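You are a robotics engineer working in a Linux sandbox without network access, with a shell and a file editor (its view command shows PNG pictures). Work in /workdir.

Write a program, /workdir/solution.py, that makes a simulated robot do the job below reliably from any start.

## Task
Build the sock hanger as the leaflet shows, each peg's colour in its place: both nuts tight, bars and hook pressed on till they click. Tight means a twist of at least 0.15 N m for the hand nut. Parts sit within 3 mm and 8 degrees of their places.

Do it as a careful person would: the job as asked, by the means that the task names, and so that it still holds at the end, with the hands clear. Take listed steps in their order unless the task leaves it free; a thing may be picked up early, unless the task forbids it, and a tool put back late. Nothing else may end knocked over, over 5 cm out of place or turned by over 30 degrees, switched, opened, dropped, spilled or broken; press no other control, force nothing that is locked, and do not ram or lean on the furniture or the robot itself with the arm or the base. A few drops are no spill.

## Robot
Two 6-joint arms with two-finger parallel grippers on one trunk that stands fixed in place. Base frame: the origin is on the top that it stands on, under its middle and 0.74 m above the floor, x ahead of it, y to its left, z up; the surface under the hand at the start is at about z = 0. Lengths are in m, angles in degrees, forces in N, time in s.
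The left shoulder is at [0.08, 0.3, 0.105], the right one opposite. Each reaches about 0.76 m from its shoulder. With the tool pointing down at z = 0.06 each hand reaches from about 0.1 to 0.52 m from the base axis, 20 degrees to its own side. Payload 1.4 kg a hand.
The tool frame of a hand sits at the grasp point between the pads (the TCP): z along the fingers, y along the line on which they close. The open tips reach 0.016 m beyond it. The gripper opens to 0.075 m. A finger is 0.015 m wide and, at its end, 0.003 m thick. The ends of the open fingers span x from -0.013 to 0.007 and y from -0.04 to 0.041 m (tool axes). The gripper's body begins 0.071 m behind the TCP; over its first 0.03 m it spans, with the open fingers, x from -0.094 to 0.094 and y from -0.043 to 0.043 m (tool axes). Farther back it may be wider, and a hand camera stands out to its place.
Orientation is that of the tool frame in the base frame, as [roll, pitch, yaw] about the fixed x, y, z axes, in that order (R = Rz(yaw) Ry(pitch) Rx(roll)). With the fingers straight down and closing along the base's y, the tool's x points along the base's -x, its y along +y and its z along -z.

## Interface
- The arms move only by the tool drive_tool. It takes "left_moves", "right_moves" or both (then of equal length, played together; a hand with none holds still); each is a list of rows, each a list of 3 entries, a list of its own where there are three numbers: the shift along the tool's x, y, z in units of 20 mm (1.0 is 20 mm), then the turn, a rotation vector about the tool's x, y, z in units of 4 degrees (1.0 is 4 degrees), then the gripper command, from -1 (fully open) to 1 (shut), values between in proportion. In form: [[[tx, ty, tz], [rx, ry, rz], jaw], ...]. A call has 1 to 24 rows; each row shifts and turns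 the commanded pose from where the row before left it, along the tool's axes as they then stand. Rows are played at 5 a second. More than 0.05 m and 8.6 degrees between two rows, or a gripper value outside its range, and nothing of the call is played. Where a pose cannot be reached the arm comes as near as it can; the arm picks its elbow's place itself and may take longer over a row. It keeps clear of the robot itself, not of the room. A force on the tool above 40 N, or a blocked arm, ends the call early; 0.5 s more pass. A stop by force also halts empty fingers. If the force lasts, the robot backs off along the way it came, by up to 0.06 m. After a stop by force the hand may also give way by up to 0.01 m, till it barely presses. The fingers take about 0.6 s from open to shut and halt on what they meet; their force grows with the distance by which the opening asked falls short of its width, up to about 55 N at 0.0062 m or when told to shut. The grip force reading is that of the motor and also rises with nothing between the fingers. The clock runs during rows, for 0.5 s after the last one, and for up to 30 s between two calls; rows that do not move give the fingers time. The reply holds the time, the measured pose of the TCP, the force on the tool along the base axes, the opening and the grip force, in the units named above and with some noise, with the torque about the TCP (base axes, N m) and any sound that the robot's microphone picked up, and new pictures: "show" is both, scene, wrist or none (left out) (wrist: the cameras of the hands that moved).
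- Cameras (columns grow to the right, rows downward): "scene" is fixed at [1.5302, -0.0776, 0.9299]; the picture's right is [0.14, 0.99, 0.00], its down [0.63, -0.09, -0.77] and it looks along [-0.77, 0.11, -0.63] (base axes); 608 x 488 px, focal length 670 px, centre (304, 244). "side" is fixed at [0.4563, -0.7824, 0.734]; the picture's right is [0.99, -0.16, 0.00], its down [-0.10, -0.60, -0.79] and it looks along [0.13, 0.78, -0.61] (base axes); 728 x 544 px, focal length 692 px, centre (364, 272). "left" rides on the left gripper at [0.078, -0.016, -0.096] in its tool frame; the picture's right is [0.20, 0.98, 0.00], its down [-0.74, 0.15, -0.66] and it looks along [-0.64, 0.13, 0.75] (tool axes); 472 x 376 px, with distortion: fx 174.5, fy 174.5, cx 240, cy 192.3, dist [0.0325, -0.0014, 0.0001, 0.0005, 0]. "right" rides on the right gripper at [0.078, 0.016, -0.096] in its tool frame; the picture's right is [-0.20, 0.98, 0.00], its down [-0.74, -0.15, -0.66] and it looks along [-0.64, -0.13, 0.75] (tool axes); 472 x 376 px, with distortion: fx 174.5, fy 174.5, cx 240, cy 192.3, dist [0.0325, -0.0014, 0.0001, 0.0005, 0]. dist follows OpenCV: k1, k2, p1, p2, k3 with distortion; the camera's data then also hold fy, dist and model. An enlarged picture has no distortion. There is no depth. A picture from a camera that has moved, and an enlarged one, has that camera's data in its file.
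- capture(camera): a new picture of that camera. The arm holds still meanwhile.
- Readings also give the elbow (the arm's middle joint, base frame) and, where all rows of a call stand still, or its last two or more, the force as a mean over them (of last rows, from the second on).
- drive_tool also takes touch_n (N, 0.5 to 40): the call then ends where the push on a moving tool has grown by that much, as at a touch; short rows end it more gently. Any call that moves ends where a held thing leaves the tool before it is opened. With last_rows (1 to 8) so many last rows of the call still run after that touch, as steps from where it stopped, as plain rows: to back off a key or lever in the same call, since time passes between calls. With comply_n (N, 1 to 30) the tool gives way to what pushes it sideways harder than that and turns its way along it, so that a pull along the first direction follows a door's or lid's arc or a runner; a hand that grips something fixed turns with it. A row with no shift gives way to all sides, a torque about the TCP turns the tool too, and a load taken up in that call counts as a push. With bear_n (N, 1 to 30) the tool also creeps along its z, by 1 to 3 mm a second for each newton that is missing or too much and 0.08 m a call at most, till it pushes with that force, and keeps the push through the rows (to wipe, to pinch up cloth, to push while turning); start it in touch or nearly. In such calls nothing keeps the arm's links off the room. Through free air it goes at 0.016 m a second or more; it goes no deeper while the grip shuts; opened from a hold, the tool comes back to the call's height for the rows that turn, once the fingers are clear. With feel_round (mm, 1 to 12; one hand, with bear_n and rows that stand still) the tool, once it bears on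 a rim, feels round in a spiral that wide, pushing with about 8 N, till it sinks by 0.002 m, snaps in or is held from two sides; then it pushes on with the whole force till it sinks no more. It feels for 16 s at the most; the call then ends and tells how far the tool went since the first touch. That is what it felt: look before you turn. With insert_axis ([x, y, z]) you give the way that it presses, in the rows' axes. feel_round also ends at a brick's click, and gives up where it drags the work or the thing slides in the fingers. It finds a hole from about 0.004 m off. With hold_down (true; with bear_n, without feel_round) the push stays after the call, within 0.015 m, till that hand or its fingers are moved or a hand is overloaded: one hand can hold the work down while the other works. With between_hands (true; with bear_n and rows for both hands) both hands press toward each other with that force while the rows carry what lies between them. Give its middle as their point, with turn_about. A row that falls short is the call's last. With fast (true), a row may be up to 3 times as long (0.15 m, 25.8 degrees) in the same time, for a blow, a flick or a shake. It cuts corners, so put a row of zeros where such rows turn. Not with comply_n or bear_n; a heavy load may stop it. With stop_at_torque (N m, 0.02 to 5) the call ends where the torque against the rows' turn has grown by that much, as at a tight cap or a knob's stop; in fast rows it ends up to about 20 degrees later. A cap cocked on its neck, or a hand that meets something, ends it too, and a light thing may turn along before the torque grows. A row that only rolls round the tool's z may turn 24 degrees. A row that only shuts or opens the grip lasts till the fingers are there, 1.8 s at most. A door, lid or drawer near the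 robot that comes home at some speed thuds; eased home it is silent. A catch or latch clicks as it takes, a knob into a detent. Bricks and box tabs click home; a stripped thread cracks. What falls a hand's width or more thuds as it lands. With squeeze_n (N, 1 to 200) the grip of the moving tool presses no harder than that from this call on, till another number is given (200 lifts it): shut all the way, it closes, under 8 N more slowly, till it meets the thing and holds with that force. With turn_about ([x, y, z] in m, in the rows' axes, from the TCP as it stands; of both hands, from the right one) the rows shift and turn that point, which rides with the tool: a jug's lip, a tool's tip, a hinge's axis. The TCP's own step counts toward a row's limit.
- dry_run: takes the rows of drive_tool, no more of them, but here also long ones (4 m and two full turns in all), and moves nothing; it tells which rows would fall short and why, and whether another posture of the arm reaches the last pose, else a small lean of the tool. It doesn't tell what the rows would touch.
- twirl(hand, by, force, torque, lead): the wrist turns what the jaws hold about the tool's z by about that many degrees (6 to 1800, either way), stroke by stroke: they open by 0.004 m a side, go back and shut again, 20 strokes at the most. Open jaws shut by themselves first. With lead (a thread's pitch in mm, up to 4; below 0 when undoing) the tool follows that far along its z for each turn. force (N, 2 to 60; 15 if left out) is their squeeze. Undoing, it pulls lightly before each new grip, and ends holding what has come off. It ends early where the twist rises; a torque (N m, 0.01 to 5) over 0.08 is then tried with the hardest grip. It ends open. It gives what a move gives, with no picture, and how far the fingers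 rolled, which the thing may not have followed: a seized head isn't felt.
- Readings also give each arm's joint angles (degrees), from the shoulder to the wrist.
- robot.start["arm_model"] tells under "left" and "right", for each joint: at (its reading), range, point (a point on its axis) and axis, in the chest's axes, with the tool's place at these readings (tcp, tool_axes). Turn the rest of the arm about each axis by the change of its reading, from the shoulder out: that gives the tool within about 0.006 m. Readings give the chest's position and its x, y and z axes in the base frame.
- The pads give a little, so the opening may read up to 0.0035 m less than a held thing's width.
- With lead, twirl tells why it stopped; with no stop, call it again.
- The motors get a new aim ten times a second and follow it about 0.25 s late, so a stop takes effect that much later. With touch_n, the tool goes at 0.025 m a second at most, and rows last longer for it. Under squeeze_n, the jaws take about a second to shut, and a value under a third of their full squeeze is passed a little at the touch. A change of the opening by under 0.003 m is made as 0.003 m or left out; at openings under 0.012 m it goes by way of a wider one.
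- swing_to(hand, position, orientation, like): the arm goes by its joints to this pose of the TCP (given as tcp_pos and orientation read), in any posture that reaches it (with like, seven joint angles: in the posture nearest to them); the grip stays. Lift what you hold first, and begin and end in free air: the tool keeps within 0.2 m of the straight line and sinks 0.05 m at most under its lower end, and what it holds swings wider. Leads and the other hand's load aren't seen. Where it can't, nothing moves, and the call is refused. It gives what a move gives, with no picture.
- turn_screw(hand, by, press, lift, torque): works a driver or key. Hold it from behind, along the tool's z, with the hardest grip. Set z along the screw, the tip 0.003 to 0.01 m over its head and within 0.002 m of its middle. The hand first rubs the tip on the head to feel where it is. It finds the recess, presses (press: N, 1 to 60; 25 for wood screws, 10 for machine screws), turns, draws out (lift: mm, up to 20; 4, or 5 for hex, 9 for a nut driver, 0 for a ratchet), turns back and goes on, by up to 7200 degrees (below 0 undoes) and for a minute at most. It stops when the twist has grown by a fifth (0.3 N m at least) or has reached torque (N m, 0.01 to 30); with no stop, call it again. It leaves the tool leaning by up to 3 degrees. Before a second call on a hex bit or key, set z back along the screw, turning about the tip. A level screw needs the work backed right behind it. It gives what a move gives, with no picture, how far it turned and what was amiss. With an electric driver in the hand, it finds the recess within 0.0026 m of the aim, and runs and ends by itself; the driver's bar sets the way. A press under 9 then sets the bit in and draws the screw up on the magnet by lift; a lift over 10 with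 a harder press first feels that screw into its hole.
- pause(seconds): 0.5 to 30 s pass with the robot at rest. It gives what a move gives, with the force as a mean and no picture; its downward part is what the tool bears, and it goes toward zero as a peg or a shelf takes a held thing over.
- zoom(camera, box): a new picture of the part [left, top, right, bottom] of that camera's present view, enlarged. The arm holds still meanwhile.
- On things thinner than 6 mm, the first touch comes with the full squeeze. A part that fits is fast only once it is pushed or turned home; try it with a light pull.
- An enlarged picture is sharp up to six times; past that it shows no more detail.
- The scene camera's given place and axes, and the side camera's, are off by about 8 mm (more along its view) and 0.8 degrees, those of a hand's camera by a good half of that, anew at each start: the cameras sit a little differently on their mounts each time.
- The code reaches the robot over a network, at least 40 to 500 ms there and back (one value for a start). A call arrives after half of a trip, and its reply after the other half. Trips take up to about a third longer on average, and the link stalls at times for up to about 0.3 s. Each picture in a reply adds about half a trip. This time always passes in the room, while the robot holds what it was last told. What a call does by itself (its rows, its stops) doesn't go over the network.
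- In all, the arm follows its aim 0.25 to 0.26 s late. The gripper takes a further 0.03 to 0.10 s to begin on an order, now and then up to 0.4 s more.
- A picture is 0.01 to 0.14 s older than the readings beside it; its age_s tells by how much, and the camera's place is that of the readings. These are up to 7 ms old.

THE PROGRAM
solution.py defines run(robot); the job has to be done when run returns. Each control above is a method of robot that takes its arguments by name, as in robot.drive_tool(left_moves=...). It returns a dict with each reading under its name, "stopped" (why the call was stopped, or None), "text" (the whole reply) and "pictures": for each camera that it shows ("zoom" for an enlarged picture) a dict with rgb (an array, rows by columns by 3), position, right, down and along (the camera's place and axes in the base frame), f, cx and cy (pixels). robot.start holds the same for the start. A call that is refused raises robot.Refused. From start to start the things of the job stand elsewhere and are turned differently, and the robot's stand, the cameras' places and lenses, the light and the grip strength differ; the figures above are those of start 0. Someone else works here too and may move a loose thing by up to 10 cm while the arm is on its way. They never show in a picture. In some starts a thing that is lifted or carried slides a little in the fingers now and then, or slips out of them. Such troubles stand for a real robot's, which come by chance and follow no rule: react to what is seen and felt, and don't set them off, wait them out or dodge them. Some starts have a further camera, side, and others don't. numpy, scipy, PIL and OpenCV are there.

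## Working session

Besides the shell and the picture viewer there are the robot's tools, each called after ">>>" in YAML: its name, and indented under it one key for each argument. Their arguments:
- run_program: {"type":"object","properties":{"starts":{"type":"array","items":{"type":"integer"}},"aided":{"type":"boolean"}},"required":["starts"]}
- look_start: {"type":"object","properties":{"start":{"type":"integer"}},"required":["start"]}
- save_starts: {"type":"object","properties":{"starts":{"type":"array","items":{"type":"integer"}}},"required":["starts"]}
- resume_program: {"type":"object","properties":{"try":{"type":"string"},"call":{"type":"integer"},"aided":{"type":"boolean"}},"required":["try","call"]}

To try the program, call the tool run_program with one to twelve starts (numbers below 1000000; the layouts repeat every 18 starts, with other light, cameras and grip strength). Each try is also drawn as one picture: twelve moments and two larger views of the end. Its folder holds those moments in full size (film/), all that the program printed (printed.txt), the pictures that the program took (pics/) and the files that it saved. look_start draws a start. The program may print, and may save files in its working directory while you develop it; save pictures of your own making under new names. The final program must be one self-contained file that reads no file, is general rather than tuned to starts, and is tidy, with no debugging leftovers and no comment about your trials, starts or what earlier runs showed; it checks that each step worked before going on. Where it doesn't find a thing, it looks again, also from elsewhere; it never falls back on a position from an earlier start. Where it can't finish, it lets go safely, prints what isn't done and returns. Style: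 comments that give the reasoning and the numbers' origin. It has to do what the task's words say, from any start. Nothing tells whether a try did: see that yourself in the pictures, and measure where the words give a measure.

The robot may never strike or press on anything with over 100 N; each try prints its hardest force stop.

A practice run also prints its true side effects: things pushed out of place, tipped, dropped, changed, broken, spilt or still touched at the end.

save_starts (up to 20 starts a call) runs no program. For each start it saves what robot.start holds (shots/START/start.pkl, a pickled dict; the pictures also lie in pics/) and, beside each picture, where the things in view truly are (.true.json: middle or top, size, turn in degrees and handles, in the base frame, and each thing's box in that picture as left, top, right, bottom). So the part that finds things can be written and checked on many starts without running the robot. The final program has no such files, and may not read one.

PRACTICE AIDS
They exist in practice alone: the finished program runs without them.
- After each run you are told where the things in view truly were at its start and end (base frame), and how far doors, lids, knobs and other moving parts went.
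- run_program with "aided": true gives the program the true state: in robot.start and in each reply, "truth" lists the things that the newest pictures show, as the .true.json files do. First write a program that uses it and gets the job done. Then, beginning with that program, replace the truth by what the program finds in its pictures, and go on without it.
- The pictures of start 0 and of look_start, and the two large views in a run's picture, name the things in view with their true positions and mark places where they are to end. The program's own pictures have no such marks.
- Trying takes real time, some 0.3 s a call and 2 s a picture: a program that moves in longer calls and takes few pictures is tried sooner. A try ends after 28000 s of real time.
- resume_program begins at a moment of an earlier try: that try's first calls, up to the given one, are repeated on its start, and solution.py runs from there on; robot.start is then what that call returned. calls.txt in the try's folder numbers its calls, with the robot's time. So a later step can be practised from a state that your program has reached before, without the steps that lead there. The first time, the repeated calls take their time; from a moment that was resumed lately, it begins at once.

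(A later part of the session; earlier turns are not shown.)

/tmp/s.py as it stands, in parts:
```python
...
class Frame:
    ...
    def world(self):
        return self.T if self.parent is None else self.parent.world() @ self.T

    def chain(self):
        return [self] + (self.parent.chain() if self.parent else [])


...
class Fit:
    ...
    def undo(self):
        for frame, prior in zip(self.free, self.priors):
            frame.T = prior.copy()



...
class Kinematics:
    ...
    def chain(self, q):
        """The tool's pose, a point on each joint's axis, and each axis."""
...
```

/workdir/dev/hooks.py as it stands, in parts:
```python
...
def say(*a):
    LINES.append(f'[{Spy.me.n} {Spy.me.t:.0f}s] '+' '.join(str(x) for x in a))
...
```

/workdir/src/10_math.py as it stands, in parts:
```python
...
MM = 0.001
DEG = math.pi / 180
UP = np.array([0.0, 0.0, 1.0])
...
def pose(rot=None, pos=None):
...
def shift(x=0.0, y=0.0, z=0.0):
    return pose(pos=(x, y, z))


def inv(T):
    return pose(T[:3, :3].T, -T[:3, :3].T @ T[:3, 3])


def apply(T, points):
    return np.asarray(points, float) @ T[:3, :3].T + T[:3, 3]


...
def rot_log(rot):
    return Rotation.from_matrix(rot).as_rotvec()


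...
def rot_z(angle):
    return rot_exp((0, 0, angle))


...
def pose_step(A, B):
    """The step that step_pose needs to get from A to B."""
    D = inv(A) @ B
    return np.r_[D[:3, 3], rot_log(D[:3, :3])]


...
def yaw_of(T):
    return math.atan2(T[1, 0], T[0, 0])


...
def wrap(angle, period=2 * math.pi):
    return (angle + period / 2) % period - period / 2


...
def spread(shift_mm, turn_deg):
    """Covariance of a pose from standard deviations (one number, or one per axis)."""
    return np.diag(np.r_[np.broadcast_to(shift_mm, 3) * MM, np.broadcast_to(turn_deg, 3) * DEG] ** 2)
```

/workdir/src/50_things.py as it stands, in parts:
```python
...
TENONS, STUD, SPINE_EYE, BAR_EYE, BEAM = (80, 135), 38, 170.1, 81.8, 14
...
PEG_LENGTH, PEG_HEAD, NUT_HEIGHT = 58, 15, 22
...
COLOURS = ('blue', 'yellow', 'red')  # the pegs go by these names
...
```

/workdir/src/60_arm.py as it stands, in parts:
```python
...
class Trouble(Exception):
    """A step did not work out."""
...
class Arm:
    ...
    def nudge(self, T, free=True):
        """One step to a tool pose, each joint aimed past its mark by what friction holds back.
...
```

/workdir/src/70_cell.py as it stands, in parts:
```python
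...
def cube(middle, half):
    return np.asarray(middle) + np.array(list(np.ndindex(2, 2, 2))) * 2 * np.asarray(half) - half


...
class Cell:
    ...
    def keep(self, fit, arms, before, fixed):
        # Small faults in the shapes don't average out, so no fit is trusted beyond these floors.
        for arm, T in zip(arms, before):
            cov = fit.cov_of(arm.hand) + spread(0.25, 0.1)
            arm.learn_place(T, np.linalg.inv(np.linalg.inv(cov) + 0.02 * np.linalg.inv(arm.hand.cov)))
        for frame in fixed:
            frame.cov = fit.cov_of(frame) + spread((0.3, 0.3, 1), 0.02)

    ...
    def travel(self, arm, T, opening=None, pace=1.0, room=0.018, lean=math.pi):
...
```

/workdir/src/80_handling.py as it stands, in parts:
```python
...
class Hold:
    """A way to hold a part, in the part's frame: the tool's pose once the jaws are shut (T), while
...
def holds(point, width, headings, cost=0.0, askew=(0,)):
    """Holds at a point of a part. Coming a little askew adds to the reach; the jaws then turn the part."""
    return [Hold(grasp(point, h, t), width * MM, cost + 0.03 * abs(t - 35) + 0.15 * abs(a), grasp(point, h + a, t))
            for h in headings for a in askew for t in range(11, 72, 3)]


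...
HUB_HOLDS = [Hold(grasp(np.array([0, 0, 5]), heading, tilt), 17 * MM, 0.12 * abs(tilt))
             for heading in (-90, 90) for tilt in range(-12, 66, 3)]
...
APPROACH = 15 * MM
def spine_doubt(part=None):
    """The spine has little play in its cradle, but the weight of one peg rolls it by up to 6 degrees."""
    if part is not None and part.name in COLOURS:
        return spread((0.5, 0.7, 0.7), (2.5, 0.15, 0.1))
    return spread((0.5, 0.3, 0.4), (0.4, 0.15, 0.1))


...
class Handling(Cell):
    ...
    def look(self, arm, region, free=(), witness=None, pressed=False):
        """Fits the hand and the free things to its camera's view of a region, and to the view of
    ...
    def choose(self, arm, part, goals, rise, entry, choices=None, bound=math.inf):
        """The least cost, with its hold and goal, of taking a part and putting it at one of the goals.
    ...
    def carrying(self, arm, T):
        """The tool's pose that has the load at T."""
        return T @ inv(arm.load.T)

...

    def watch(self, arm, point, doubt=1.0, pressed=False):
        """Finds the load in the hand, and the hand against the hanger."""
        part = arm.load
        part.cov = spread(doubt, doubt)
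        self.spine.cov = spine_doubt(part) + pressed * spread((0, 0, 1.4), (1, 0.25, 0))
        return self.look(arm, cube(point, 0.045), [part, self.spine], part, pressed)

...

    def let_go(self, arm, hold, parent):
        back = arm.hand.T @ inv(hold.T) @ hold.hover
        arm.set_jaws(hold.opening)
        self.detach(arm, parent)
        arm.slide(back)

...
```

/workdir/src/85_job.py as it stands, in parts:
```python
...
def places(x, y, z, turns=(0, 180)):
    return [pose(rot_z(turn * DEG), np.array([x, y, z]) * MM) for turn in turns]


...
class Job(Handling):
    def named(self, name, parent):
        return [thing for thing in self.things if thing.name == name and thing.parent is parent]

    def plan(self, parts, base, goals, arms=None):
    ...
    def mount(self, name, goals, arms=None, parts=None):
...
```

```bash
cd /workdir && cat src/85* dev/hooks.py dev/build.sh dev/e22.py dev/e23.py dev/mock.py dev/off.py
```

```text
# ---------------------------------------------------------------- the job

def places(x, y, z, turns=(0, 180)):
    return [pose(rot_z(turn * DEG), np.array([x, y, z]) * MM) for turn in turns]


# For each part (mm): how far it is lifted at the start, how far above its place it first meets the
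# hanger, and the heights above its place at which it may be let go, to slide down the rest.
WAYS = {'bar': (15, TENON_HEIGHT, [3]), 'post': (15, STUD_HEIGHT, [1]), 'nut': (15, STUD_HEIGHT - PLATE, [10]),
        'hook': (15, POST_TOP - COLUMN_TOP, [5]),
        **dict.fromkeys(COLOURS, (PEG_LENGTH + 8, PEG_LENGTH, [4, 11, 18, 25]))}


class Job(Handling):
    def named(self, name, parent):
        return [thing for thing in self.things if thing.name == name and thing.parent is parent]

    def plan(self, parts, base, goals, arms=None):
        rise, entry, drops = WAYS[parts[0].name]
        best = (math.inf,)
        for drop in drops:
            ends = [base.world() @ shift(z=drop * MM) @ goal for goal in goals]
            for arm in arms or self.arms:
                for part in parts:
                    cost, hold, end = self.choose(arm, part, ends, rise * MM, (entry - drop) * MM + APPROACH, bound=best[0] - drop / 7)
                    if hold is not None:
                        best = (cost + drop / 7, arm, part, hold, goals[end], drop * MM)
        if len(best) == 1:
            raise Trouble(f'neither arm can take the {parts[0].name} to its place')
        say('plan', parts[0].name, round(best[0], 1), best[1].side, best[2].T[:3, 3] * 1e3, best[4][:3, 3] * 1e3, tilt(best[3].reach), best[5])
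        return best[1:]

    def check(self, arm, part, goal):
        part.cov, self.spine.cov = spread((1, 1, 4), 1.5), spine_doubt(part)
        self.look(arm, cube(part.world()[:3, 3], 0.06), [part, self.spine], part).keep()
        say(part.name, pose_step(goal, part.T) * MMD, 'spine', pose_step(shift(z=.088), self.spine.T) * MMD)
        return pose_step(goal, part.T)

    def mount(self, name, goals, arms=None, parts=None):
        arm, part, hold, goal, drop = self.plan(parts or self.named(name, self.tray), self.spine, goals, arms)
        rise, entry, _ = WAYS[name]
        self.rest(self.other(arm))
        self.take(arm, part, hold, rise * MM)
        self.enter(arm, goal, entry * MM)
        if entry * MM - drop > 9 * MM:
            arm.slide(self.carrying(arm, self.spine.world() @ shift(z=drop) @ goal), 0.3, free=False)
            say('  down', pose_step(self.spine.world() @ goal, part.world()) * MMD, arm.force)
        if name == 'hook':
            self.press([Push(arm, apply(part.world(), (0, 0, 0.01)))])
        self.let_go(arm, hold, self.spine)
        part.T = goal.copy()
        self.check(arm, part, goal)
        return part

    def find_tray(self):
        self.tray.cov = spread((4, 4, 0.01), (0.01, 0.01, 1))
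        region = apply(self.tray.world(), cube((0, 0, 0.06), (0.3, 0.12, 0.06)))
        before = self.tray.T
        Fit([self.snap(camera, region) for camera in self.fixed], [t for t in self.things if t is not self.leaflet], self.scene(), [self.tray]).solve()
        say('tray', pose_step(before, self.tray.T) * MMD)

    # --- the steps

    def get_ready(self):
        left, right = self.arms
        left.slide(shift(z=0.04) @ left.hand.T)
        right.slide(shift(0, -0.01, 0.03) @ right.hand.T)
        self.rest(right)
        self.find_mount(right)
        self.travel(left, np.array([60, -20, 95, 72, 0, 0]) * DEG)
        self.find_mount(left)
        for T in (kp(-300, 30, 190, 30, 25), kp(-30, 60, 150, 10, 45)):
            self.travel(left, T, 0.03)
            self.look(left, None).keep()

    def move_leaflet(self, goals):
        arm, leaflet = self.arms[0], self.leaflet
        self.rest(self.other(arm))
        cost, hold, goal = self.choose(arm, leaflet, goals, 0.035, 0.06)
        goal = goals[goal]

        def see(doubt):
            leaflet.cov = doubt
            region = cube(apply(leaflet.world(), leaflet.shape.middle), (0.23, 0.23, 0.16))
            views = [self.snap(camera, region) for camera in self.fixed]
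            if leaflet.parent is None:
                self.fit(views + [self.snap(arm.camera, region)], [leaflet], self.things).keep()
            else:
                Fit(views, [leaflet], self.scene(), [leaflet]).solve()
            say('leaflet', pose_step(goal, leaflet.world()) * MMD)

        self.travel(arm, leaflet.T @ hold.hover, hold.opening)
        see(spread((5, 5, 0.01), (0.01, 0.01, 1)))
        start = leaflet.T
        arm.slide(start @ hold.reach)
        arm.settle(start @ hold.reach, tries=2)
        arm.set_jaws(0, 200)
        self.attach(arm, leaflet, hold)
        arm.bear(-2.75 * UP, apply(leaflet.T, (0, -0.085, 0.08)))
        arm.slide(self.carrying(arm, shift(z=0.03) @ start), 0.3, free=False)
        see(spread(8, 3))
        self.travel(arm, shift(z=0.06) @ goal @ hold.T, pace=0.6, room=0.025, lean=18 * DEG)
        see(spread(8, 3))
        arm.slide(self.carrying(arm, shift(z=0.02) @ goal), 0.3)
        arm.slide(self.carrying(arm, shift(z=-0.002) @ goal), 0.2, free=False)
        arm.bear()
        arm.nudge(self.carrying(arm, goal), free=False)
        arm.set_jaws(hold.opening)
        self.detach(arm)
        leaflet.T = goal.copy()
        arm.slide(goal @ hold.hover)
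        see(spread((6, 6, 0.01), (0.01, 0.01, 2)))

    def park_leaflet(self):
        self.leaflet_home = self.leaflet.T.copy()
        self.move_leaflet([pose(rot_z(a * DEG), (x, y, 0)) @ shift(y=0.085) for a, x, y in ((11, 0.152, 0.568), (15, 0.15, 0.575))])

    def return_leaflet(self):
        self.move_leaflet([self.leaflet_home])

    def set_out_nut(self):
        nut = min(self.named('nut', self.tray), key=lambda nut: nut.T[0, 3])
        arm, nut, hold, goal, _ = self.plan([nut], self.tray, places(0, -100, MAT_TOP - 10, range(0, 360, 20)), self.arms[:1])
        goal = shift(z=0.01) @ goal
        self.take(arm, nut, hold, 0.015)
        self.travel(arm, self.carrying(arm, self.tray.world() @ shift(z=0.015) @ goal))
        nut.cov = spread(1.5, 1.5)
        self.look(arm, cube(nut.world()[:3, 3], 0.06), [nut], nut).keep()
        arm.slide(self.carrying(arm, self.tray.world() @ shift(z=-0.001) @ goal), 0.3, free=False)
        self.let_go(arm, hold, self.tray)
        nut.T = goal.copy()
        self.rest(arm)
        right = self.arms[1]
        for T in (kp(-20, -150, 190, 80, 25), kp(120, -110, 150, 60, 45)):
            self.travel(right, T, 0.03)
            self.look(right, None).keep()

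    def put_bars(self):
        self.bars = [self.mount('bar', places(x, 0, 0), self.arms[1:], [min(self.named('bar', self.tray), key=lambda bar: bar.T[0, 3])])
                     for x in (-TENONS[1], -TENONS[0], TENONS[0], TENONS[1])]

    def press_bars(self):
        left, right = self.arms
        for team in ({right: self.bars[3], left: self.bars[0]}, {right: self.bars[2]}, {right: self.bars[1]}):
            for arm in self.arms:
                if arm not in team:
                    self.rest(arm)
            holds = {}
            for arm, bar in team.items():
                holds[arm] = self.choose(arm, bar, [bar.world()], 0, 0, HUB_HOLDS)[1]
                self.grip(arm, bar, holds[arm])
            say('pressed', self.press([Push(arm, apply(bar.world(), (0, 0, 0.005))) for arm, bar in team.items()]))
            for arm in team:
                arm.set_jaws(holds[arm].opening)
            for arm, bar in team.items():
                arm.slide(bar.world() @ holds[arm].hover)
            self.find_tray()
            for arm, bar in team.items():
                self.check(arm, bar, shift(bar.T[0, 3]) @ pose(rot_z(round(yaw_of(bar.T) / math.pi) * math.pi)))

    def put_post(self):
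        self.mount('post', places(0, 0, 0))

    def put_nut(self, side):
        stud = apply(self.spine.world(), (side * STUD * MM, 0, 0))
        strokes = {arm: self.stroke(arm, stud) for arm in self.arms}
        arm = max(self.arms, key=lambda arm: len(strokes[arm]))
        say('strokes', [len(s) * 3 for s in strokes.values()], tilt(strokes[arm][0]))
        nut = self.mount('nut', places(side * STUD, 0, PLATE, range(0, 360, 20)), [arm])
        to_go = (nut.T[2, 3] / MM - PLATE - 0.3) * 2 * math.pi
        self.travel(arm, shift(*stud) @ shift(z=0.025) @ strokes[arm][0], NUT_OPENING)
        stops = 0
        for count in range(80):
            if count % 5 == 0 or stops:
                nut.cov, self.spine.cov = spread((0.3, 0.3, 1), 0.3), spine_doubt()
                self.look(arm, cube(nut.world()[:3, 3], 0.06), [nut, self.spine]).keep()
                say('nut', nut.T[:3, 3] * 1e3, round(to_go / DEG))
            tools = shift(*apply(self.spine.world(), (side * STUD * MM, 0, 0))) @ strokes[arm]
            if to_go > 0:
                turned, _ = self.turn(arm, tools, 15, 1.25)
            else:
                turned, stopped = self.turn(arm, tools, 40, 0.8, stop_at_torque=0.3)
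                stops = stops + 1 if stopped else 0
                if stops == 2:
                    break
            to_go -= turned
            nut.T[2, 3] = max(PLATE * MM, nut.T[2, 3] - turned / (2 * math.pi) * MM)
        arm.slide(shift(z=0.025) @ tools[0])
        self.find_tray()

    def put_pegs(self, colour, eyes):
        for x, y in eyes:
            self.mount(colour, places(x, y, BEAM if y else 0))

    def put_hook(self):
        self.mount('hook', places(0, 0, COLUMN_TOP, [0]), self.arms[:1])
        self.rest(self.arms[0])

    def steps(self):
        def eyes(x):
            return [(x, BAR_EYE), (x, -BAR_EYE), (-x, -BAR_EYE), (-x, BAR_EYE)]

        return [('ready', self.get_ready), ('parked', self.park_leaflet), ('staged', self.set_out_nut), ('loose', self.put_bars),
                ('bars', self.press_bars), ('post', self.put_post), ('nut1', lambda: self.put_nut(1)), ('nut2', lambda: self.put_nut(-1)),
                ('blue', lambda: self.put_pegs('blue', eyes(TENONS[1]))), ('yellow', lambda: self.put_pegs('yellow', eyes(TENONS[0]))),
                ('red', lambda: self.put_pegs('red', [(SPINE_EYE, 0), (-SPINE_EYE, 0)])), ('back', self.return_leaflet),
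                ('hook', self.put_hook)]


# ================= DEV HOOKS =================
import pickle,time,traceback
np.set_printoptions(precision=2,suppress=True,linewidth=190)
LOG=[]; FITS=[]; MMD=np.array([1e3]*3+[1/DEG]*3)
KIT=pose(rot_z(-45*DEG),(0.5165,-0.0075,0))
def at(u,v,z,a=0): return KIT@pose(rot_z(a*DEG),np.array([u,v,z])*MM)
def kp(u,v,z,heading,tilt,roll=0): return KIT@pose(pointing(heading*DEG,tilt*DEG,roll*DEG),np.array([u,v,z])*MM)
class Spy:
    me=None
    def __init__(s,robot): s.r=robot; s.start=robot.start; s.Refused=robot.Refused; s.n=0; s.t=robot.start.get('time',0); s.note={}; Spy.me=s; s.cell=None
    def __getattr__(s,name):
        if name.startswith('__'): raise AttributeError(name)
        f=getattr(s.r,name)
        def g(**kw):
            r=f(**kw); s.n+=1; s.t=r.get('time',s.t)
            rec={k:v for k,v in r.items() if k!='pictures'}
            rec['pictures']={c:{k:v for k,v in p.items() if k!='rgb'} for c,p in (r.get('pictures') or {}).items()}
            for p in (r.get('pictures') or {}).values(): p['call']=s.n
            LOG.append((s.n,name,kw,rec,dict(s.note,wall=time.time())))
            if r.get('stopped'): say('STOPPED',name,r['stopped'])
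            extra=[k for k in r if k not in KNOWN and name!='zoom']
            extra=[k for k in extra if not k.startswith('stop')]
            if extra: say('EXTRA',{k:r[k] for k in extra})
            return r
        return g
    def save(s):
        pickle.dump(({k:v for k,v in s.start.items() if k!='pictures'},LOG,FITS),open('log.pkl','wb'))
KNOWN={'stopped','text','time','pictures','chest position','chest axes','truth'}|{h+'_'+k for h in('left','right') for k in('tcp_pos','orientation','wrist_force','wrist_torque','grip_width','grasp_force','joint angles','elbow','mean force')}|{h+" joints allow a turn about the tool's z of" for h in('left','right')}
LINES=[]
def say(*a):
    LINES.append(f'[{Spy.me.n} {Spy.me.t:.0f}s] '+' '.join(str(x) for x in a))
_vinit=View.__init__
def _vi(self,picture,eye):
    _vinit(self,picture,eye); self.call=picture.get('call',0); self.pic={k:v for k,v in picture.items() if k!='rgb'}
View.__init__=_vi
_solve=Fit.solve
def _fs(self,search=True):
    t=time.process_time(); _solve(self,search)
    FITS.append(dict(n=Spy.me.n,views=[(v.call,v.pic,v.eye.world()) for v in self.views],bodies=[(b.name,b.world(),b in self.bodies,b in self.free) for b in self.scene],
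        sup={(v.call,self.scene.index(b)):(float(h.mean()) if len(h) else 0,len(h)) for (v,b),h in self.matched.items()},free=[(f.name,f.world(),np.sqrt(np.diag(self.cov_of(f)))) for f in self.free],strayed=self.strayed(),
        arms={a.side:(a.q.copy(),a.hand.T.copy(),a.camera.frame.T.copy(),a.width) for a in Spy.me.cell.arms} if Spy.me.cell else {},cpu=time.process_time()-t,note=dict(Spy.me.note)))
    st=self.strayed().reshape(-1,6)*MMD
    say('fit',len(FITS)-1,'%.2f/%d'%self.support(),' '.join(f'{f.name or "cam"}:{np.linalg.norm(x[:3]):.1f},{np.linalg.norm(x[3:]):.1f}'+('(%.2f/%d)'%self.support(f) if f.shape is not None else '') for f,x in zip(self.free,st)),'cpu%.1f'%FITS[-1]['cpu'])
    return self
Fit.solve=_fs
def guarded(fn,tail=25):
    def run(robot):
        rb=Spy(robot)
        try: fn(rb)
        except Exception: say(traceback.format_exc()[-900:])
        finally:
            rb.save(); open('trace.txt','w').write('\n'.join(LINES)+'\n'); print('\n'.join(LINES[-tail:] if tail else [l for l in LINES if '] fit ' not in l][-12:]))
    return run
ROW=[['blue','yellow','yellow','blue','blue'],['yellow','red','blue','yellow','red']]
def known_survey(rb):
    c=TOP()(rb); rb.cell=c
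    c.tray=c.add('tray',KIT.copy()); c.spine=c.add('spine',at(0,0,88))
    for i in range(4): c.add('bar',at(222.7+41*i,0,20))
    for r in (0,1):
        for i in range(5): c.add(ROW[r][i],at(RACK_ROWS[r],46*(i-2),76))
    c.add('nut',at(30,100,8)); c.add('nut',at(-30,100,8)); c.add('post',at(-335.3,55,8,90)); c.add('hook',at(-335.2,-85,8))
    for t in c.things[1:]: t.T=inv(KIT)@t.T; t.parent=c.tray
    V=[View(rb.start['pictures'][k.name],k.frame) for k in c.fixed]; refs=list(c.things)
    c.leaflet=L=c.add('leaflet',at(-74,-173,0)); L.cov=spread((12,8,.01),(.01,.01,5))
    for v in V: c.fit([v],[],refs).keep()
    best=None
    for a in (-8,-4,0,4,8):
        for u in (-60,-75,-90):
            L.T=at(u,-175,0,a); L.cov=spread((6,6,.01),(.01,.01,2)); f=Fit(V,[L],c.scene(),[L]); _solve(f); s=f.support()[0]
            if best is None or s>best[0]: best=(s,L.T)
    L.T=best[1]; say('leaflet',round(best[0],2),pose_step(KIT,L.T)*MMD)
    return c
def who(c,a,q,w,load=None):
    S=c.scene(); g0=c.gaps(a,q[None],w,ignore=S,load=load,reach=.03).min(); out={'own':round(g0*1e3,1)} if g0<.0299 else {}
    for b in S:
        g=c.gaps(a,q[None],w,ignore=[x for x in S if x is not b],load=load,reach=.03).min()
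        if g<g0-1e-6: out[b.name+str(S.index(b))]=round(g*1e3,1)
    return {k:float(v) for k,v in out.items()}
_route=Cell.route
def _rt(self,arm,goal,opening,*a):
    t=time.process_time()
    try: return _route(self,arm,goal,opening,*a)
    except Trouble:
        for q in (arm.joints(),goal): say('noroute',q/DEG,who(self,arm,q,opening,arm.load))
        raise
    finally:
        if time.process_time()-t>2: say('route cpu %.1f'%(time.process_time()-t))
Cell.route=_rt
import io,base64,zlib
def _shared():
    d={'shape:'+k:v for k,v in SHAPES.items()}; d.update({'fs%d'%k:v for k,v in FINGER_SHAPES.items()}); d.update({'ls%d'%k:v for k,v in enumerate(LINK_SHAPES)})
    d.update(foot=FOOT_SHAPE,trunk=TRUNK_SHAPE,robot=Spy.me); d.update({'cls:'+k:v for k,v in globals().items() if isinstance(v,type) and v.__module__==Cell.__module__}); return d
def checkpoint(c,name):
    ids={id(v):k for k,v in _shared().items()}
    class P(pickle.Pickler):
        def persistent_id(s,o): return ids.get(id(o))
    f=io.BytesIO(); P(f,4).dump((Spy.me.n,c)); open(f'cp_{name}.pkl','wb').write(zlib.compress(f.getvalue())); say('checkpoint',name)
def restore(rb):
    sh=_shared()
    class U(pickle.Unpickler):
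        def persistent_load(s,k): return sh[k]
    rb.n,c=U(io.BytesIO(zlib.decompress(base64.b64decode(CHECKPOINT)))).load(); rb.cell=c
    for a in c.arms:
        if len(a.errors)==24:
            C=np.diag(np.r_[np.zeros(18),(.5*a.SLACK_SIZE)**2,np.zeros(6)]); ix=np.r_[0:18,24:30]; C[np.ix_(ix,ix)]=a.cov; a.cov=C; a.errors=np.r_[a.errors[:18],a.SLACK_SIZE,a.errors[18:]]; a.slack=np.zeros(6)
    c.__class__=TOP()
    for t in c.things[1:]:
        if t.parent is None and t is not c.leaflet: t.T=inv(c.tray.T)@t.T; t.parent=c.tray
    if type(rb.r).__name__=='Mock': rb.r.adopt(c)
    return c
def TOP(): return globals().get('Job') or Handling
def names(c,n): return [t for t in c.things if t.name==n]
def truth(rb,name):
    for e in LOG[::-1]:
        if 'truth' in e[3]: return [t for t in e[3]['truth'] if name in str(t.get('name'))]

def tilt(T): return round(math.degrees(math.acos(-T[2,2]))),round(math.degrees(math.atan2(T[1,2],T[0,2]))),(apply(T,(.006,0,.016))*1e3).round()

def stages(c,first=None,last=None,skip=()):
    S=c.steps(); N=[n for n,f in S]
    for n,f in S[N.index(first) if first else 0:N.index(last)+1 if last else None]:
        if n not in skip: t=time.process_time(); f(); checkpoint(c,n); say('cpu',round(time.process_time()-t))
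#!/bin/bash
# build.sh [experiment.py [checkpoint.pkl]]
cd /workdir
if [ -n "$1" ]; then cat src/*.py dev/hooks.py "$1" > solution.py; else cat src/*.py > solution.py; fi
if [ -n "$2" ]; then echo "CHECKPOINT='$(base64 -w0 $2)'" >> solution.py; fi
def main(rb): stages(known_survey(rb))
run=guarded(main,0)
def main(rb): stages(restore(rb),'yellow')
run=guarded(main,0)
"""Kinematic stand-in for the robot: catches Python errors and joint limits before a real run."""
import pickle,sys,os,numpy as np,time
src=open('solution.py').read(); G={}; exec(compile(src,'solution.py','exec'),G); globals().update({k:v for k,v in G.items() if not k.startswith('__')})
class Mock:
    class Refused(Exception): pass
    def __init__(s,n=1):
        s.start=pickle.load(open(f'shots/{n}/start.pkl','rb')); s.t=0; s.n=0; s.pics=0; s.w={'left':.075,'right':.075}
        s.T={h:pose(Rotation.from_euler('xyz',s.start[h+'_orientation'],degrees=True).as_matrix(),s.start[h+'_tcp_pos']) for h in ('left','right')}
        s.K={h:Kinematics(s.start['arm_model'][h],s.start['chest position']) for h in s.T}
        s.mount={h:inv(s.T[h])@camera_pose(s.start['pictures'][h]) for h in s.T}
        s.q={h:s.K[h].joints(s.T[h]) for h in s.T}
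    def adopt(s,c):
        for a in c.arms: s.q[a.side]=a.q.copy(); s.T[a.side]=a.kin.tool(a.q if a.aim is None else a.aim); s.w[a.side]=a.width
    def track(s,h):
        c=s.K[h].joints(s.T[h]); assert np.all(np.isfinite(c)); s.q[h]=np.clip(s.q[h],c-Arm.BAND,c+Arm.BAND)
    def reply(s,show=()):
        r={k:v for k,v in s.start.items() if k not in('pictures','arm_model')}; r['time']=s.t; s.n+=1; r['pictures']={}; R={}; r['text']=''; r.update({'heard':'snap'} if any(a.outer[0][2]>9 for a in getattr(Spy.me.cell,'arms',[])) else {})
        for h in s.T:
            R[h]=T=s.K[h].tool(s.q[h]); r[h+'_grip_width']=s.w[h]
            r[h+'_tcp_pos']=T[:3,3].tolist(); r[h+'_orientation']=Rotation.from_matrix(T[:3,:3]).as_euler('xyz',degrees=True).tolist(); r[h+'_joint angles']=s.K[h].to_reading(s.q[h])
        for c in show:
            p=dict(s.start['pictures'][c]); s.pics+=1; p['rgb']=p['rgb']*0+100
            if c in s.T:
                E=R[c]@s.mount[c]; p.update(position=E[:3,3],right=E[:3,0],down=E[:3,1],along=E[:3,2])
            r['pictures'][c]=p
        return r
    def drive_tool(s,left_moves=None,right_moves=None,show=None,**kw):
        for h,rows in (('left',left_moves),('right',right_moves)):
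            if rows is None: continue
            assert 1<=len(rows)<=24
            k=3 if kw.get('fast') else 1
            for t,w,j in rows:
                assert np.linalg.norm(t)*.02<=.05*k and np.linalg.norm(w)*4<=8.6*k and -1<=j<=1,(t,w,j)
                s.T[h]=step_pose(s.T[h],np.r_[np.array(t)*.02,np.array(w)*4*DEG]); assert s.K[h].margin(s.K[h].joints(s.T[h]))>-.2; s.track(h); s.w[h]=(1-j)/2*.075
            n=len(rows); c=Spy.me.cell
            if c is not None:
                a=c.arms[h=='right']; P=apply(a.hand.T,np.c_[np.full(200,.003),np.linspace(-.02,.02,200),np.full(200,.007)])
                for t in c.things:
                    if t.name not in('tray','spine'):
                        i=np.nonzero(t.shape.gap(apply(inv(t.world()),P))<.006)[0]
                        if len(i): s.w[h]=max(s.w[h],getattr(c,'expect',0) -(.0017 if t.name!='leaflet' else 0))
        s.t+=.2*n+.7; return s.reply([h for h,m in (('left',left_moves),('right',right_moves)) if m] if show=='wrist' else ())
    def swing_to(s,hand,position,orientation,like=None):
        s.T[hand]=pose(Rotation.from_euler('xyz',orientation,degrees=True).as_matrix(),position); s.t+=1; s.track(hand); return s.reply()
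    def pause(s,seconds): s.t+=seconds; return s.reply()
    def capture(s,camera): return s.reply([camera])
    def zoom(s,camera,box):
        r=s.reply([camera]); s.t+=.2; return {'stopped':None,'text':'','pictures':{'zoom':r['pictures'][camera]}}
_g=Handling.grip
def _grip(self,arm,part,hold,*a,**k):
    self.expect=hold.width; return _g(self,arm,part,hold,*a,**k)
Handling.grip=_grip
_t=Handling.turn
def _turn(self,arm,tools,sq,pace,**k):
    self.expect=.022; t,s=_t(self,arm,tools,sq,pace,**k); return t,bool(k)
Handling.turn=_turn
_ml=Job.move_leaflet
def _mv(self,*a): self.expect=.003; _ml(self,*a)
Job.move_leaflet=_mv
# blank pictures: fits change nothing and claim success
_real=Fit.search
Fit.search=lambda self,scale:(_real(self,scale) if self.views[0].rgb.std()>1 else 0)
_sup=Fit.support
Fit.support=lambda self,body=None,view=None:(_sup(self,body,view) if self.views[0].rgb.std()>1 else (1.,200))
m=Mock(int(sys.argv[1]) if len(sys.argv)>1 else 1); os.chdir('/tmp'); t0=time.time(); run(m); print('mock ok: calls',m.n,'pictures',m.pics,'time',round(m.t),'cpu',round(time.time()-t0,1))
import sys,os,pickle,zlib,io
os.chdir('/workdir')
src=open('solution.py').read(); exec(compile(src,'solution.py','exec'))
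class R0:
    class Refused(Exception): pass
    start=pickle.load(open('/workdir/shots/2/start.pkl','rb'))
rb=Spy(R0())
def cp(f):
    global CHECKPOINT
    CHECKPOINT=base64.b64encode(open(f,'rb').read()); return restore(rb)
def put(a,q,w=None):
    q=a.joints(q) if np.ndim(q)==2 else q
    a.q=a.reading_for(q); a.q=a.reading_for(q); a.place()
    if w is not None:
        a.width=w
        for f,s in zip(a.fingers,(-1,1)): f.T=shift(y=s*w/2)
```

```bash
cd /workdir && python3 - <<'E'
import re
p='src/80_handling.py'; s=open(p).read()
old=s[s.index("    def watch(self"):s.index("    def let_go(")]
new='''    def watch(self, arm, base, point, doubt=1.0, pressed=False):
        """Finds the load in the hand, and the hand against the part of the hanger that is to take it."""
        part = arm.load
        part.cov, base.cov = spread(doubt, doubt), spread(0.2, (0.1, 0.1, 0.25))
        self.spine.cov = spine_doubt(part) + pressed * spread((0, 0, 1.4), (1, 0.25, 0))
        return self.look(arm, cube(point, 0.045), [part] + base.chain()[:-1], part, pressed)

    def enter(self, arm, base, goal, entry):
        """Lowers the load a little way into its place, which it first meets `entry` above the goal.
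        Each move scatters by about as much as the parts have play, so it may take some tries.
        The arm is so soft that a miss does no harm, and a look shows by how much it missed."""
        part, aside = arm.load, np.zeros(2)
        tip = -PEG_LENGTH * MM * UP * (part.name in COLOURS)

        def over(height):
            return self.carrying(arm, base.world() @ shift(*aside, entry + height) @ goal)

        def stands():
            return apply(inv(base.world()) @ part.world(), tip) - apply(goal, tip) - entry * UP

        mouth = apply(base.world() @ goal, 0.5 * entry * UP)
        self.travel(arm, over(APPROACH))
        self.watch(arm, base, mouth, 2.5).keep()
        for attempt in range(20):
            arm.nudge(over(7 * MM))
            if attempt % 4 == 0 or part.name in COLOURS:
                self.watch(arm, base, mouth).keep()
            say('  over', stands() * 1e3, 'aside', aside * 1e3, 'roll', round(rot_log(self.spine.T[:3, :3])[0] / DEG, 1))
            arm.nudge(over(-6 * MM), free=False)
            read = stands()
            fit = self.watch(arm, base, mouth, pressed=True)
            seen, rot = stands(), pose_step(base.world() @ goal, part.world())[3:]
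            say('  peck', read * 1e3, 'seen', seen * 1e3, rot / DEG, 'base', pose_step(fit.priors[-1], self.spine.T) * MMD)
            fit.undo()
            if seen[2] < -1.8 * MM:
                return
            aside -= np.clip(seen[:2], -3 * MM, 3 * MM) * max(0.6 - 0.1 * attempt, 0.3)
        raise Trouble(f'the {part.name} did not go in')

'''
s=s.replace(old,new); open(p,'w').write(s)
p='src/85_job.py'; s=open(p).read()
s=s.replace('''    def mount(self, name, goals, arms=None, parts=None):
        arm, part, hold, goal, drop = self.plan(parts or self.named(name, self.tray), self.spine, goals, arms)''','''    def mount(self, name, goals, arms=None, parts=None, base=None):
        base = base or self.spine
        arm, part, hold, goal, drop = self.plan(parts or self.named(name, self.tray), base, goals, arms)''')
s=s.replace("self.enter(arm, goal, entry * MM)","self.enter(arm, base, goal, entry * MM)")
s=s.replace("self.carrying(arm, self.spine.world() @ shift(z=drop) @ goal), 0.3","self.carrying(arm, base.world() @ shift(z=drop) @ goal), 0.3")
s=s.replace("pose_step(self.spine.world() @ goal, part.world()) * MMD, arm.force)","pose_step(base.world() @ goal, part.world()) * MMD, arm.force)")
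s=s.replace("self.let_go(arm, hold, self.spine)","self.let_go(arm, hold, base)")
s=s.replace('''            self.mount(colour, places(x, y, BEAM if y else 0))''','''            if y:
                bar = min(self.bars, key=lambda bar: abs(bar.T[0, 3] - x * MM))
                self.mount(colour, places(0, y * np.sign(bar.T[0, 0]), BEAM), base=bar)
            else:
                self.mount(colour, places(x, 0, 0))''')
s=s.replace('''                holds[arm] = self.choose(arm, bar, [bar.world()], 0, 0, HUB_HOLDS)[1]
''','''                askew = pose(rot_z(wrap(yaw_of(bar.T), math.pi)))
                square = [Hold(inv(askew) @ hold.T, hold.width, hold.cost) for hold in HUB_HOLDS]
                holds[arm] = self.choose(arm, bar, [bar.world()], 0, 0, square)[1]
''')
open(p,'w').write(s)
E
ls -d runs/* 2>/dev/null | tail -5; ls; cat dev/tr.sh
```

```text
runs/030_start2
runs/031_start2
runs/032_start3
runs/032_start7
runs/033_start7
dev
pics
runs
shots
solution.py
src
start0
view
#!/bin/bash
# tr.sh RUN [grep -v pattern] : trace without fit lines
grep -v "\] fit " /workdir/runs/$1*/trace.txt | grep -v -E "${2:-zzzz}" | cut -c1-${3:-170}
```

```bash
cd /workdir && ls runs/032_start7/*.pkl && dev/build.sh dev/e23.py runs/032_start7/cp_blue.pkl && python3 dev/mock.py 7 | tail -15
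```

```text
runs/032_start7/cp_bars.pkl
runs/032_start7/cp_blue.pkl
runs/032_start7/cp_loose.pkl
runs/032_start7/cp_nut1.pkl
runs/032_start7/cp_nut2.pkl
runs/032_start7/cp_parked.pkl
runs/032_start7/cp_post.pkl
runs/032_start7/cp_ready.pkl
runs/032_start7/cp_staged.pkl
runs/032_start7/log.pkl
[871 180s]   peck [-0.62 -0.22 -6.79] seen [-0.62 -0.22 -6.79] [-0.04  0.18 -0.  ] base [0. 0. 0. 0. 0. 0.]
[872 182s]   push left 1.5 [-3.8  -0.18 -8.69] [-0.12  1.24  0.13] [-0.2  0.9 -0.3] [-0.   -0.41  0.45  0.15 -0.38 -0.07]
[873 183s]   push left 4 [-11.92  -2.47 -22.66] [-0.78  3.58  0.06] [-0.2  0.9 -0.3] [-0.    0.34  0.45  0.48  0.02 -0.1 ]
[874 184s]   push left 7 [-23.43  -2.56 -58.06] [ 0.09 10.17  0.44] [-0.2  0.9 -0.3] [-0.23  0.85 -0.36  0.48 -0.38  0.3 ]
[875 185s] EXTRA {'heard': 'snap'}
[875 185s]   push left 10 [-37.43  -4.06 -75.43] [-3.88 12.98  1.24] [-0.2  0.9 -0.3] [ 0.23 -0.66  0.45  0.48  0.38 -0.3 ]
[876 186s]   push left 4 [-15.59  -3.43 -42.58] [-1.31  5.66  0.09] [-0.2  0.9 -0.3] [-0.23 -0.85 -0.45 -0.48 -0.1   0.3 ]
[877 187s]   push left 1.5 [ -3.97  -0.39 -12.66] [-0.28  1.78  0.12] [-0.2  0.9 -0.3] [ 0.01 -0.85 -0.45  0.48  0.38  0.3 ]
[878 188s]   push left 0 [-0.46 -0.3  -0.5 ] [-0.07  0.14 -0.02] [-0.2  0.9 -0.3] [ 0.01 -0.85 -0.45 -0.48  0.38 -0.04]
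[882 190s] hook [0. 0. 0. 0. 0. 0.] spine [ 0.25 -0.22  0.55  0.33  0.14 -0.19]
[883 194s] checkpoint hook
[883 194s] cpu 2
mock ok: calls 180 pictures 80 time 194 cpu 21.0
```

>>> resume_program:
  try: "032_start7"
  call: 703

```text
start 7: the program ran to its end; ended at 1132 s after 114 calls; force stops 0; side effects: pa peg9 is still touched; picture: runs/034_start7/film.png
truly, at the start (base frame, m): hanging peg middle [0.387, 0.187, 0.055], turned 135.0 degrees; hanging peg middle [0.29, 0.089, 0.055], turned 135.0 degrees; hanging peg middle [0.324, 0.185, 0.055], turned 135.0 degrees; hanging peg middle [0.42, 0.219, 0.055], turned 135.0 degrees; hanging peg middle [0.322, 0.122, 0.055], turned 135.0 degrees; hanging peg middle [0.356, 0.218, 0.055], turned 135.0 degrees; hanging peg middle [0.259, 0.12, 0.055], turned 135.0 degrees; hanging peg middle [0.355, 0.154, 0.055], turned 135.0 degrees; hanging peg middle [0.389, 0.25, 0.055], turned 135.0 degrees; hanging peg middle [0.291, 0.153, 0.055], turned 135.0 degrees; hanger post middle [0.318, 0.269, 0.038], turned -135.0 degrees; cross bar middle [0.761, -0.252, 0.027], turned 135.0 degrees; cross bar middle [0.732, -0.223, 0.027], turned 135.0 degrees; cross bar middle [0.703, -0.194, 0.027], turned 135.0 degrees; cross bar middle [0.674, -0.165, 0.027], turned 135.0 degrees; hand nut middle [0.608, 0.042, 0.019], turned 135.0 degrees
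truly, at the end (base frame, m): hanging peg middle [0.47, 0.144, 0.081], turned 136.0 degrees; hanging peg middle [0.548, -0.161, 0.081], turned 135.0 degrees; hanging peg middle [0.356, 0.027, 0.081], turned 136.0 degrees; hanging peg middle [0.663, -0.046, 0.081], turned 135.0 degrees; hanging peg middle [0.509, -0.124, 0.081], turned 135.0 degrees; hanging peg middle [0.512, 0.103, 0.081], turned 135.0 degrees; hanging peg middle [0.624, -0.006, 0.081], turned 136.0 degrees; hanging peg middle [0.393, -0.009, 0.081], turned 132.0 degrees; hanging peg middle [0.383, 0.249, 0.092], turned 130.0 degrees; hanging peg middle [0.631, -0.128, 0.067], turned 138.0 degrees; hanger post middle [0.51, -0.01, 0.117], turned 136.0 degrees; cross bar middle [0.606, -0.104, 0.095], turned 135.0 degrees; cross bar middle [0.566, -0.065, 0.095], turned 136.0 degrees; cross bar middle [0.452, 0.047, 0.095], turned 133.0 degrees; cross bar middle [0.413, 0.086, 0.095], turned 136.0 degrees; hand nut middle [0.482, 0.018, 0.106], turned 103.0 degrees
[789 1102s] checkpoint yellow
[789 1102s] cpu 14
[789 1102s] plan red 3.5 right [-272.  -46.   76.] [170.1   0.    0. ] (59, 90, array([0., 3., 2.])) 0.004
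[794 1108s]   grip [-0.48  0.34 -0.48]
[802 1116s]   over [0.65 0.73 6.08] aside [0. 0.] roll 0.6
[805 1117s]   peck [-0.19 -0.2  -3.66] seen [ 0.64 -0.01 -5.81] [ 0.36 -0.15  0.21] base [-0.13 -0.12  0.22 -0.15  0.02  0.05]
[806 1120s]   down [ 0.02 -0.56  4.48  0.1   0.04  0.01] [ 0.4 -0.2  1.1]
[810 1122s] red [ 0.84  0.5   0.43 -0.35  0.19 -0.09] spine [-1.09 -0.62  0.02  0.63  0.17  0.01]
[810 1122s] plan red 4.6 right [-272.   92.   76.] [-170.1    0.     0. ] (59, 85, array([0., 3., 2.])) 0.004
[814 1130s]   grip [ 0.51 -1.19 -1.48]
[816 1132s] EXTRA {'right hand out of reach, approached as far as the arm can': 'row 4 (row 4: the arm would meet the other arm; short by 0.004 m and 0.0 degrees)'}
[816 1132s]   ~~~~~~~~~~~~~^^^^^^^^^^^^^^^^^^^^^^^^^^^^^^^^^^^^^^^^^^
  File "solution.py", line 1670, in put_pegs
    self.mount(colour, places(x, 0, 0))
    ~~~~~~~~~~^^^^^^^^^^^^^^^^^^^^^^^^^
  File "solution.py", line 1515, in mount
    self.enter(arm, base, goal, entry * MM)
    ~~~~~~~~~~^^^^^^^^^^^^^^^^^^^^^^^^^^^^^
  File "solution.py", line 1397, in enter
    self.travel(arm, over(APPROACH))
    ~~~~~~~~~~~^^^^^^^^^^^^^^^^^^^^^
  File "solution.py", line 1169, in travel
    reply = arm.follow(path, pace)
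  File "solution.py", line 990, in follow
    reply = self.play(aims, **options)
  File "solution.py", line 951, in play
    self.swing(self.aim_for(self.q))
    ~~~~~~~~~~^^^^^^^^^^^^^^^^^^^^^^
  File "solution.py", line 918, in swing
    raise Trouble(f'the {self.side} arm would not move ({refusal})')
<run_path>.Trouble: the right arm would not move (it found no way there; nothing moved)
```

View /workdir/runs/034_start7/film.png

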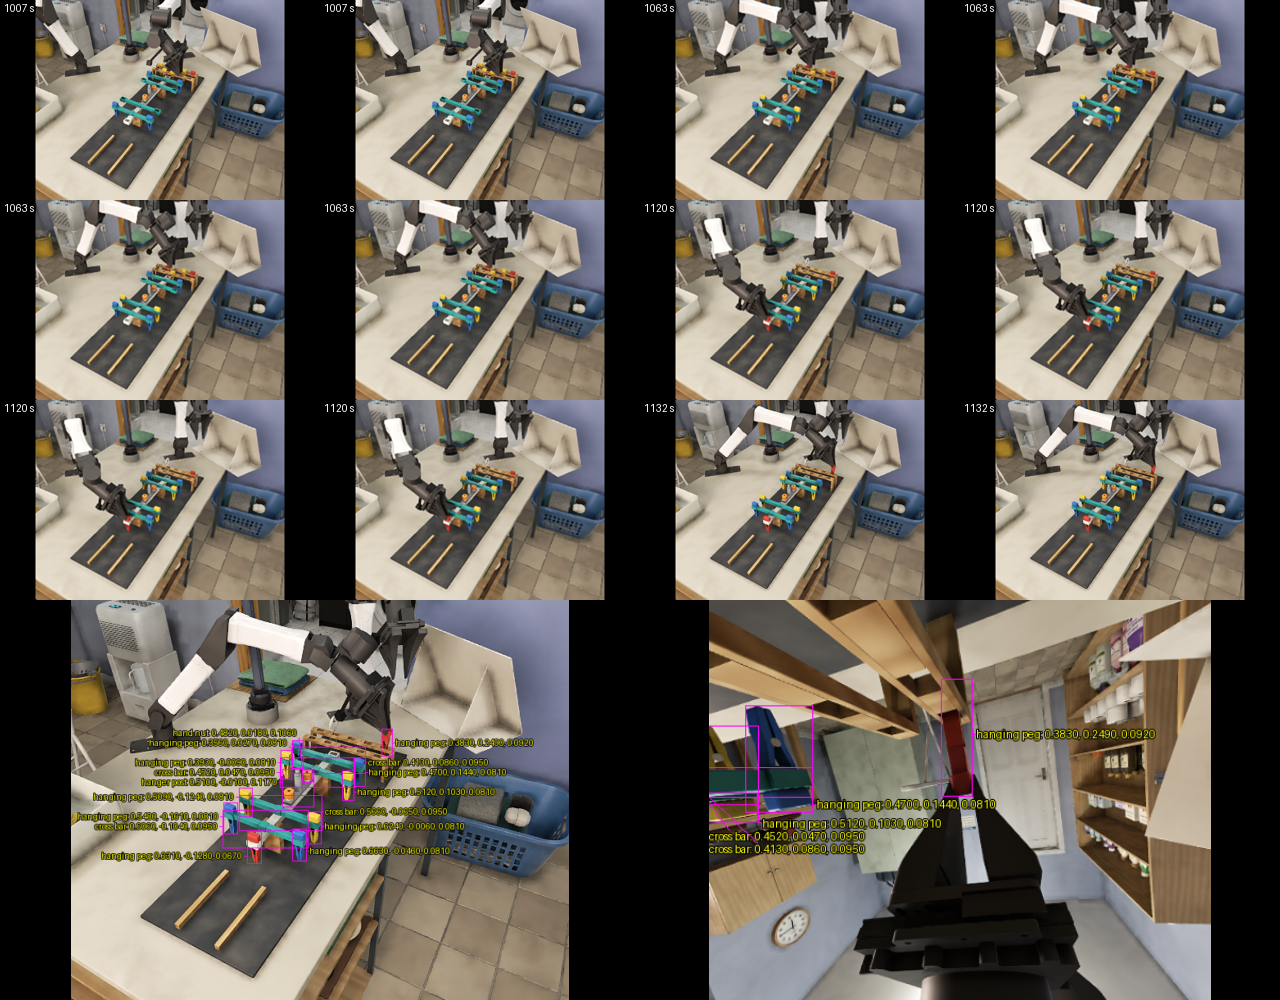

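```bash
cd /workdir && dev/tr.sh 034 | head -60; cat dev/lg.py | head -40
```

```text
[703 1007s] plan yellow 6.9 right [-272.  -92.   76.] [ 0.  81.8 14. ] (59, 90, array([0., 3., 2.])) 0.025
[710 1025s]   grip [ 0.54 -0.47 -0.94]
[718 1032s]   over [ 0.67 -0.08  6.82] aside [0. 0.] roll 0.5
[721 1034s]   peck [ -0.71  -0.53 -11.84] seen [  0.1   -0.99 -14.67] [-0.62 -0.35  0.55] base [-0.08  0.02 -0.06  0.02  0.04 -0.02]
[722 1036s]   down [ 0.48 -0.02 23.19 -0.23  0.19 -0.04] [6.  2.5 1.5]
[726 1039s] yellow [ 0.51  0.86  0.03 -0.07 -0.22 -0.96] spine [-0.32  0.11  0.58  0.69 -0.02 -0.16]
[726 1039s] plan yellow 2.9 right [-228.  -46.   76.] [  0.  -81.8  14. ] (38, 90, array([-0., -1.,  2.])) 0.004
[731 1046s]   grip [0.74 0.67 0.12]
[739 1053s]   over [0.74 0.08 4.18] aside [0. 0.] roll 0.1
[742 1054s]   peck [-0.43  0.09 -5.98] seen [-0.19  0.17 -7.43] [-0.34  0.47  0.37] base [-0.26 -0.29 -0.06  0.08  0.08 -0.07]
[743 1057s]   down [-1.13 -1.64  5.   -0.08  0.26  0.3 ] [3.8 1.7 0.7]
[747 1059s] yellow [-0.2  -0.8  -0.59 -0.31  0.39 -1.85] spine [-0.81 -0.36  0.35  0.39  0.17  0.13]
[747 1059s] plan yellow 3.0 right [-228.    0.   76.] [  0.  -81.8  14. ] (41, 90, array([-0., -1.,  2.])) 0.004
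[752 1066s]   grip [ 0.6  -0.44 -1.11]
[760 1072s]   over [0.61 0.14 4.19] aside [0. 0.] roll 0.6
[763 1074s]   peck [-0.3  -0.58 -7.55] seen [ 0.09  0.58 -7.75] [ 0.45 -0.63  0.36] base [-0.16 -0.23  0.15  0.06 -0.   -0.02]
[764 1076s]   down [-1.12 -1.58  1.99 -0.58 -0.07  0.35] [1.5 0.5 1.4]
[768 1079s] yellow [-0.41 -0.57 -0.53 -0.76  1.58 -1.53] spine [-0.31 -0.24  0.74  0.83 -0.05 -0.01]
[768 1079s] plan yellow 4.5 right [-272.   46.   76.] [ 0.  81.8 14. ] (50, 90, array([0., 1., 2.])) 0.004
[773 1086s]   grip [ 0.75 -0.21 -0.03]
[781 1094s]   over [ 0.16 -0.02  2.11] aside [0. 0.] roll 0.3
[784 1096s]   peck [ -0.3   -1.4  -17.65] seen [  0.22  -1.75 -19.12] [-1.77 -0.09 -0.07] base [ 0.07 -1.01 -0.73  0.16  0.25 -0.15]
[785 1098s]   down [ 0.35  0.27  1.54 -0.17  0.12  0.12] [6.3 6.9 1.1]
[789 1102s] yellow [-0.33 -0.15 -0.89 -0.25  1.08 -0.15] spine [-0.41 -0.57  0.55  0.48 -0.15 -0.05]
[789 1102s] checkpoint yellow
[789 1102s] cpu 14
[789 1102s] plan red 3.5 right [-272.  -46.   76.] [170.1   0.    0. ] (59, 90, array([0., 3., 2.])) 0.004
[794 1108s]   grip [-0.48  0.34 -0.48]
[802 1116s]   over [0.65 0.73 6.08] aside [0. 0.] roll 0.6
[805 1117s]   peck [-0.19 -0.2  -3.66] seen [ 0.64 -0.01 -5.81] [ 0.36 -0.15  0.21] base [-0.13 -0.12  0.22 -0.15  0.02  0.05]
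[806 1120s]   down [ 0.02 -0.56  4.48  0.1   0.04  0.01] [ 0.4 -0.2  1.1]
[810 1122s] red [ 0.84  0.5   0.43 -0.35  0.19 -0.09] spine [-1.09 -0.62  0.02  0.63  0.17  0.01]
[810 1122s] plan red 4.6 right [-272.   92.   76.] [-170.1    0.     0. ] (59, 85, array([0., 3., 2.])) 0.004
[814 1130s]   grip [ 0.51 -1.19 -1.48]
[816 1132s] EXTRA {'right hand out of reach, approached as far as the arm can': 'row 4 (row 4: the arm would meet the other arm; short by 0.004 m and 0.0 degrees)'}
[816 1132s]   ~~~~~~~~~~~~~^^^^^^^^^^^^^^^^^^^^^^^^^^^^^^^^^^^^^^^^^^
  File "solution.py", line 1670, in put_pegs
    self.mount(colour, places(x, 0, 0))
    ~~~~~~~~~~^^^^^^^^^^^^^^^^^^^^^^^^^
  File "solution.py", line 1515, in mount
    self.enter(arm, base, goal, entry * MM)
    ~~~~~~~~~~^^^^^^^^^^^^^^^^^^^^^^^^^^^^^
  File "solution.py", line 1397, in enter
    self.travel(arm, over(APPROACH))
    ~~~~~~~~~~~^^^^^^^^^^^^^^^^^^^^^
  File "solution.py", line 1169, in travel
    reply = arm.follow(path, pace)
  File "solution.py", line 990, in follow
    reply = self.play(aims, **options)
  File "solution.py", line 951, in play
    self.swing(self.aim_for(self.q))
    ~~~~~~~~~~^^^^^^^^^^^^^^^^^^^^^^
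  File "solution.py", line 918, in swing
    raise Trouble(f'the {self.side} arm would not move ({refusal})')
<run_path>.Trouble: the right arm would not move (it found no way there; nothing moved)

exec(open('/workdir/dev/sim.py').read())
def load(run):
    d=glob.glob(f'/workdir/runs/{run}*')[0] if '/' not in run else run
    S,LOG,FITS=pickle.load(open(d+'/log.pkl','rb'))
    K={h:Kinematics(S['arm_model'][h],S['chest position']) for h in ('left','right')}
    return d,S,LOG,FITS,K
def rd(r,h): return pose(Rotation.from_euler('xyz',r[h+'_orientation'],degrees=True).as_matrix(),r[h+'_tcp_pos'])
def picfiles(d,LOG):
    """call number -> zoom file"""
    fs=sorted(glob.glob(d+'/pics/*_zoom.png'),key=lambda f:int(os.path.basename(f).split('_')[0])); ns=[e[0] for e in LOG if e[1]=='zoom']
    return dict(zip(ns,fs[len(fs)-len(ns):]))
ALL=dict(SHAPES,trunk=TRUNK_SHAPE,foot=FOOT_SHAPE)
def fitscene(F):
    out=[];nf=nl=0
    for name,T,shown,free in F['bodies']:
        if name=='finger': sh=FINGER_SHAPES[(-1,1)[nf%2]]; nf+=1
        elif name=='link': sh=LINK_SHAPES[nl%3]; nl+=1
        elif name=='palm': sh=palm_shape(pose(pos=(.078,0,-.096)))
        else: sh=ALL[name]
        b=Frame(T,None,None,sh,name); b.shown=shown; out.append(b)
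    return out
def fitviews(d,LOG,F):
    pf=picfiles(d,LOG); return [View(loadpic(pf[call]),Frame(E)) for call,pic,E in F['views'] if call in pf]
def showfit(d,LOG,F,scale=1,only=None):
    S=fitscene(F); return [overlay(v,[b for b in S if (b.shown if only is None else b.name in only)],S,scale,5) for v in fitviews(d,LOG,F)]
def moves(LOG,K,h,lo=0,hi=1e9):
    prev=None
    for n,name,kw,r,note in LOG:
        if name=='zoom' or h+'_tcp_pos' not in r: continue
        T=rd(r,h); q=K[h].joints(T)
        if lo<=n<=hi and (kw.get('hand')==h or h+'_moves' in kw):
            s=f"{n} {name[:5]} q{q/DEG} kit{(inv(KIT)@T)[:3,3]*1e3}"
            if name=='swing_to':
                a=K[h].from_reading(kw['like']); s+=f" aim-prev{(a-prev)/DEG if prev is not None else ''} aim-q{(a-q)/DEG}"
            print(s,r[h+'_wrist_force'])
        prev=q
```

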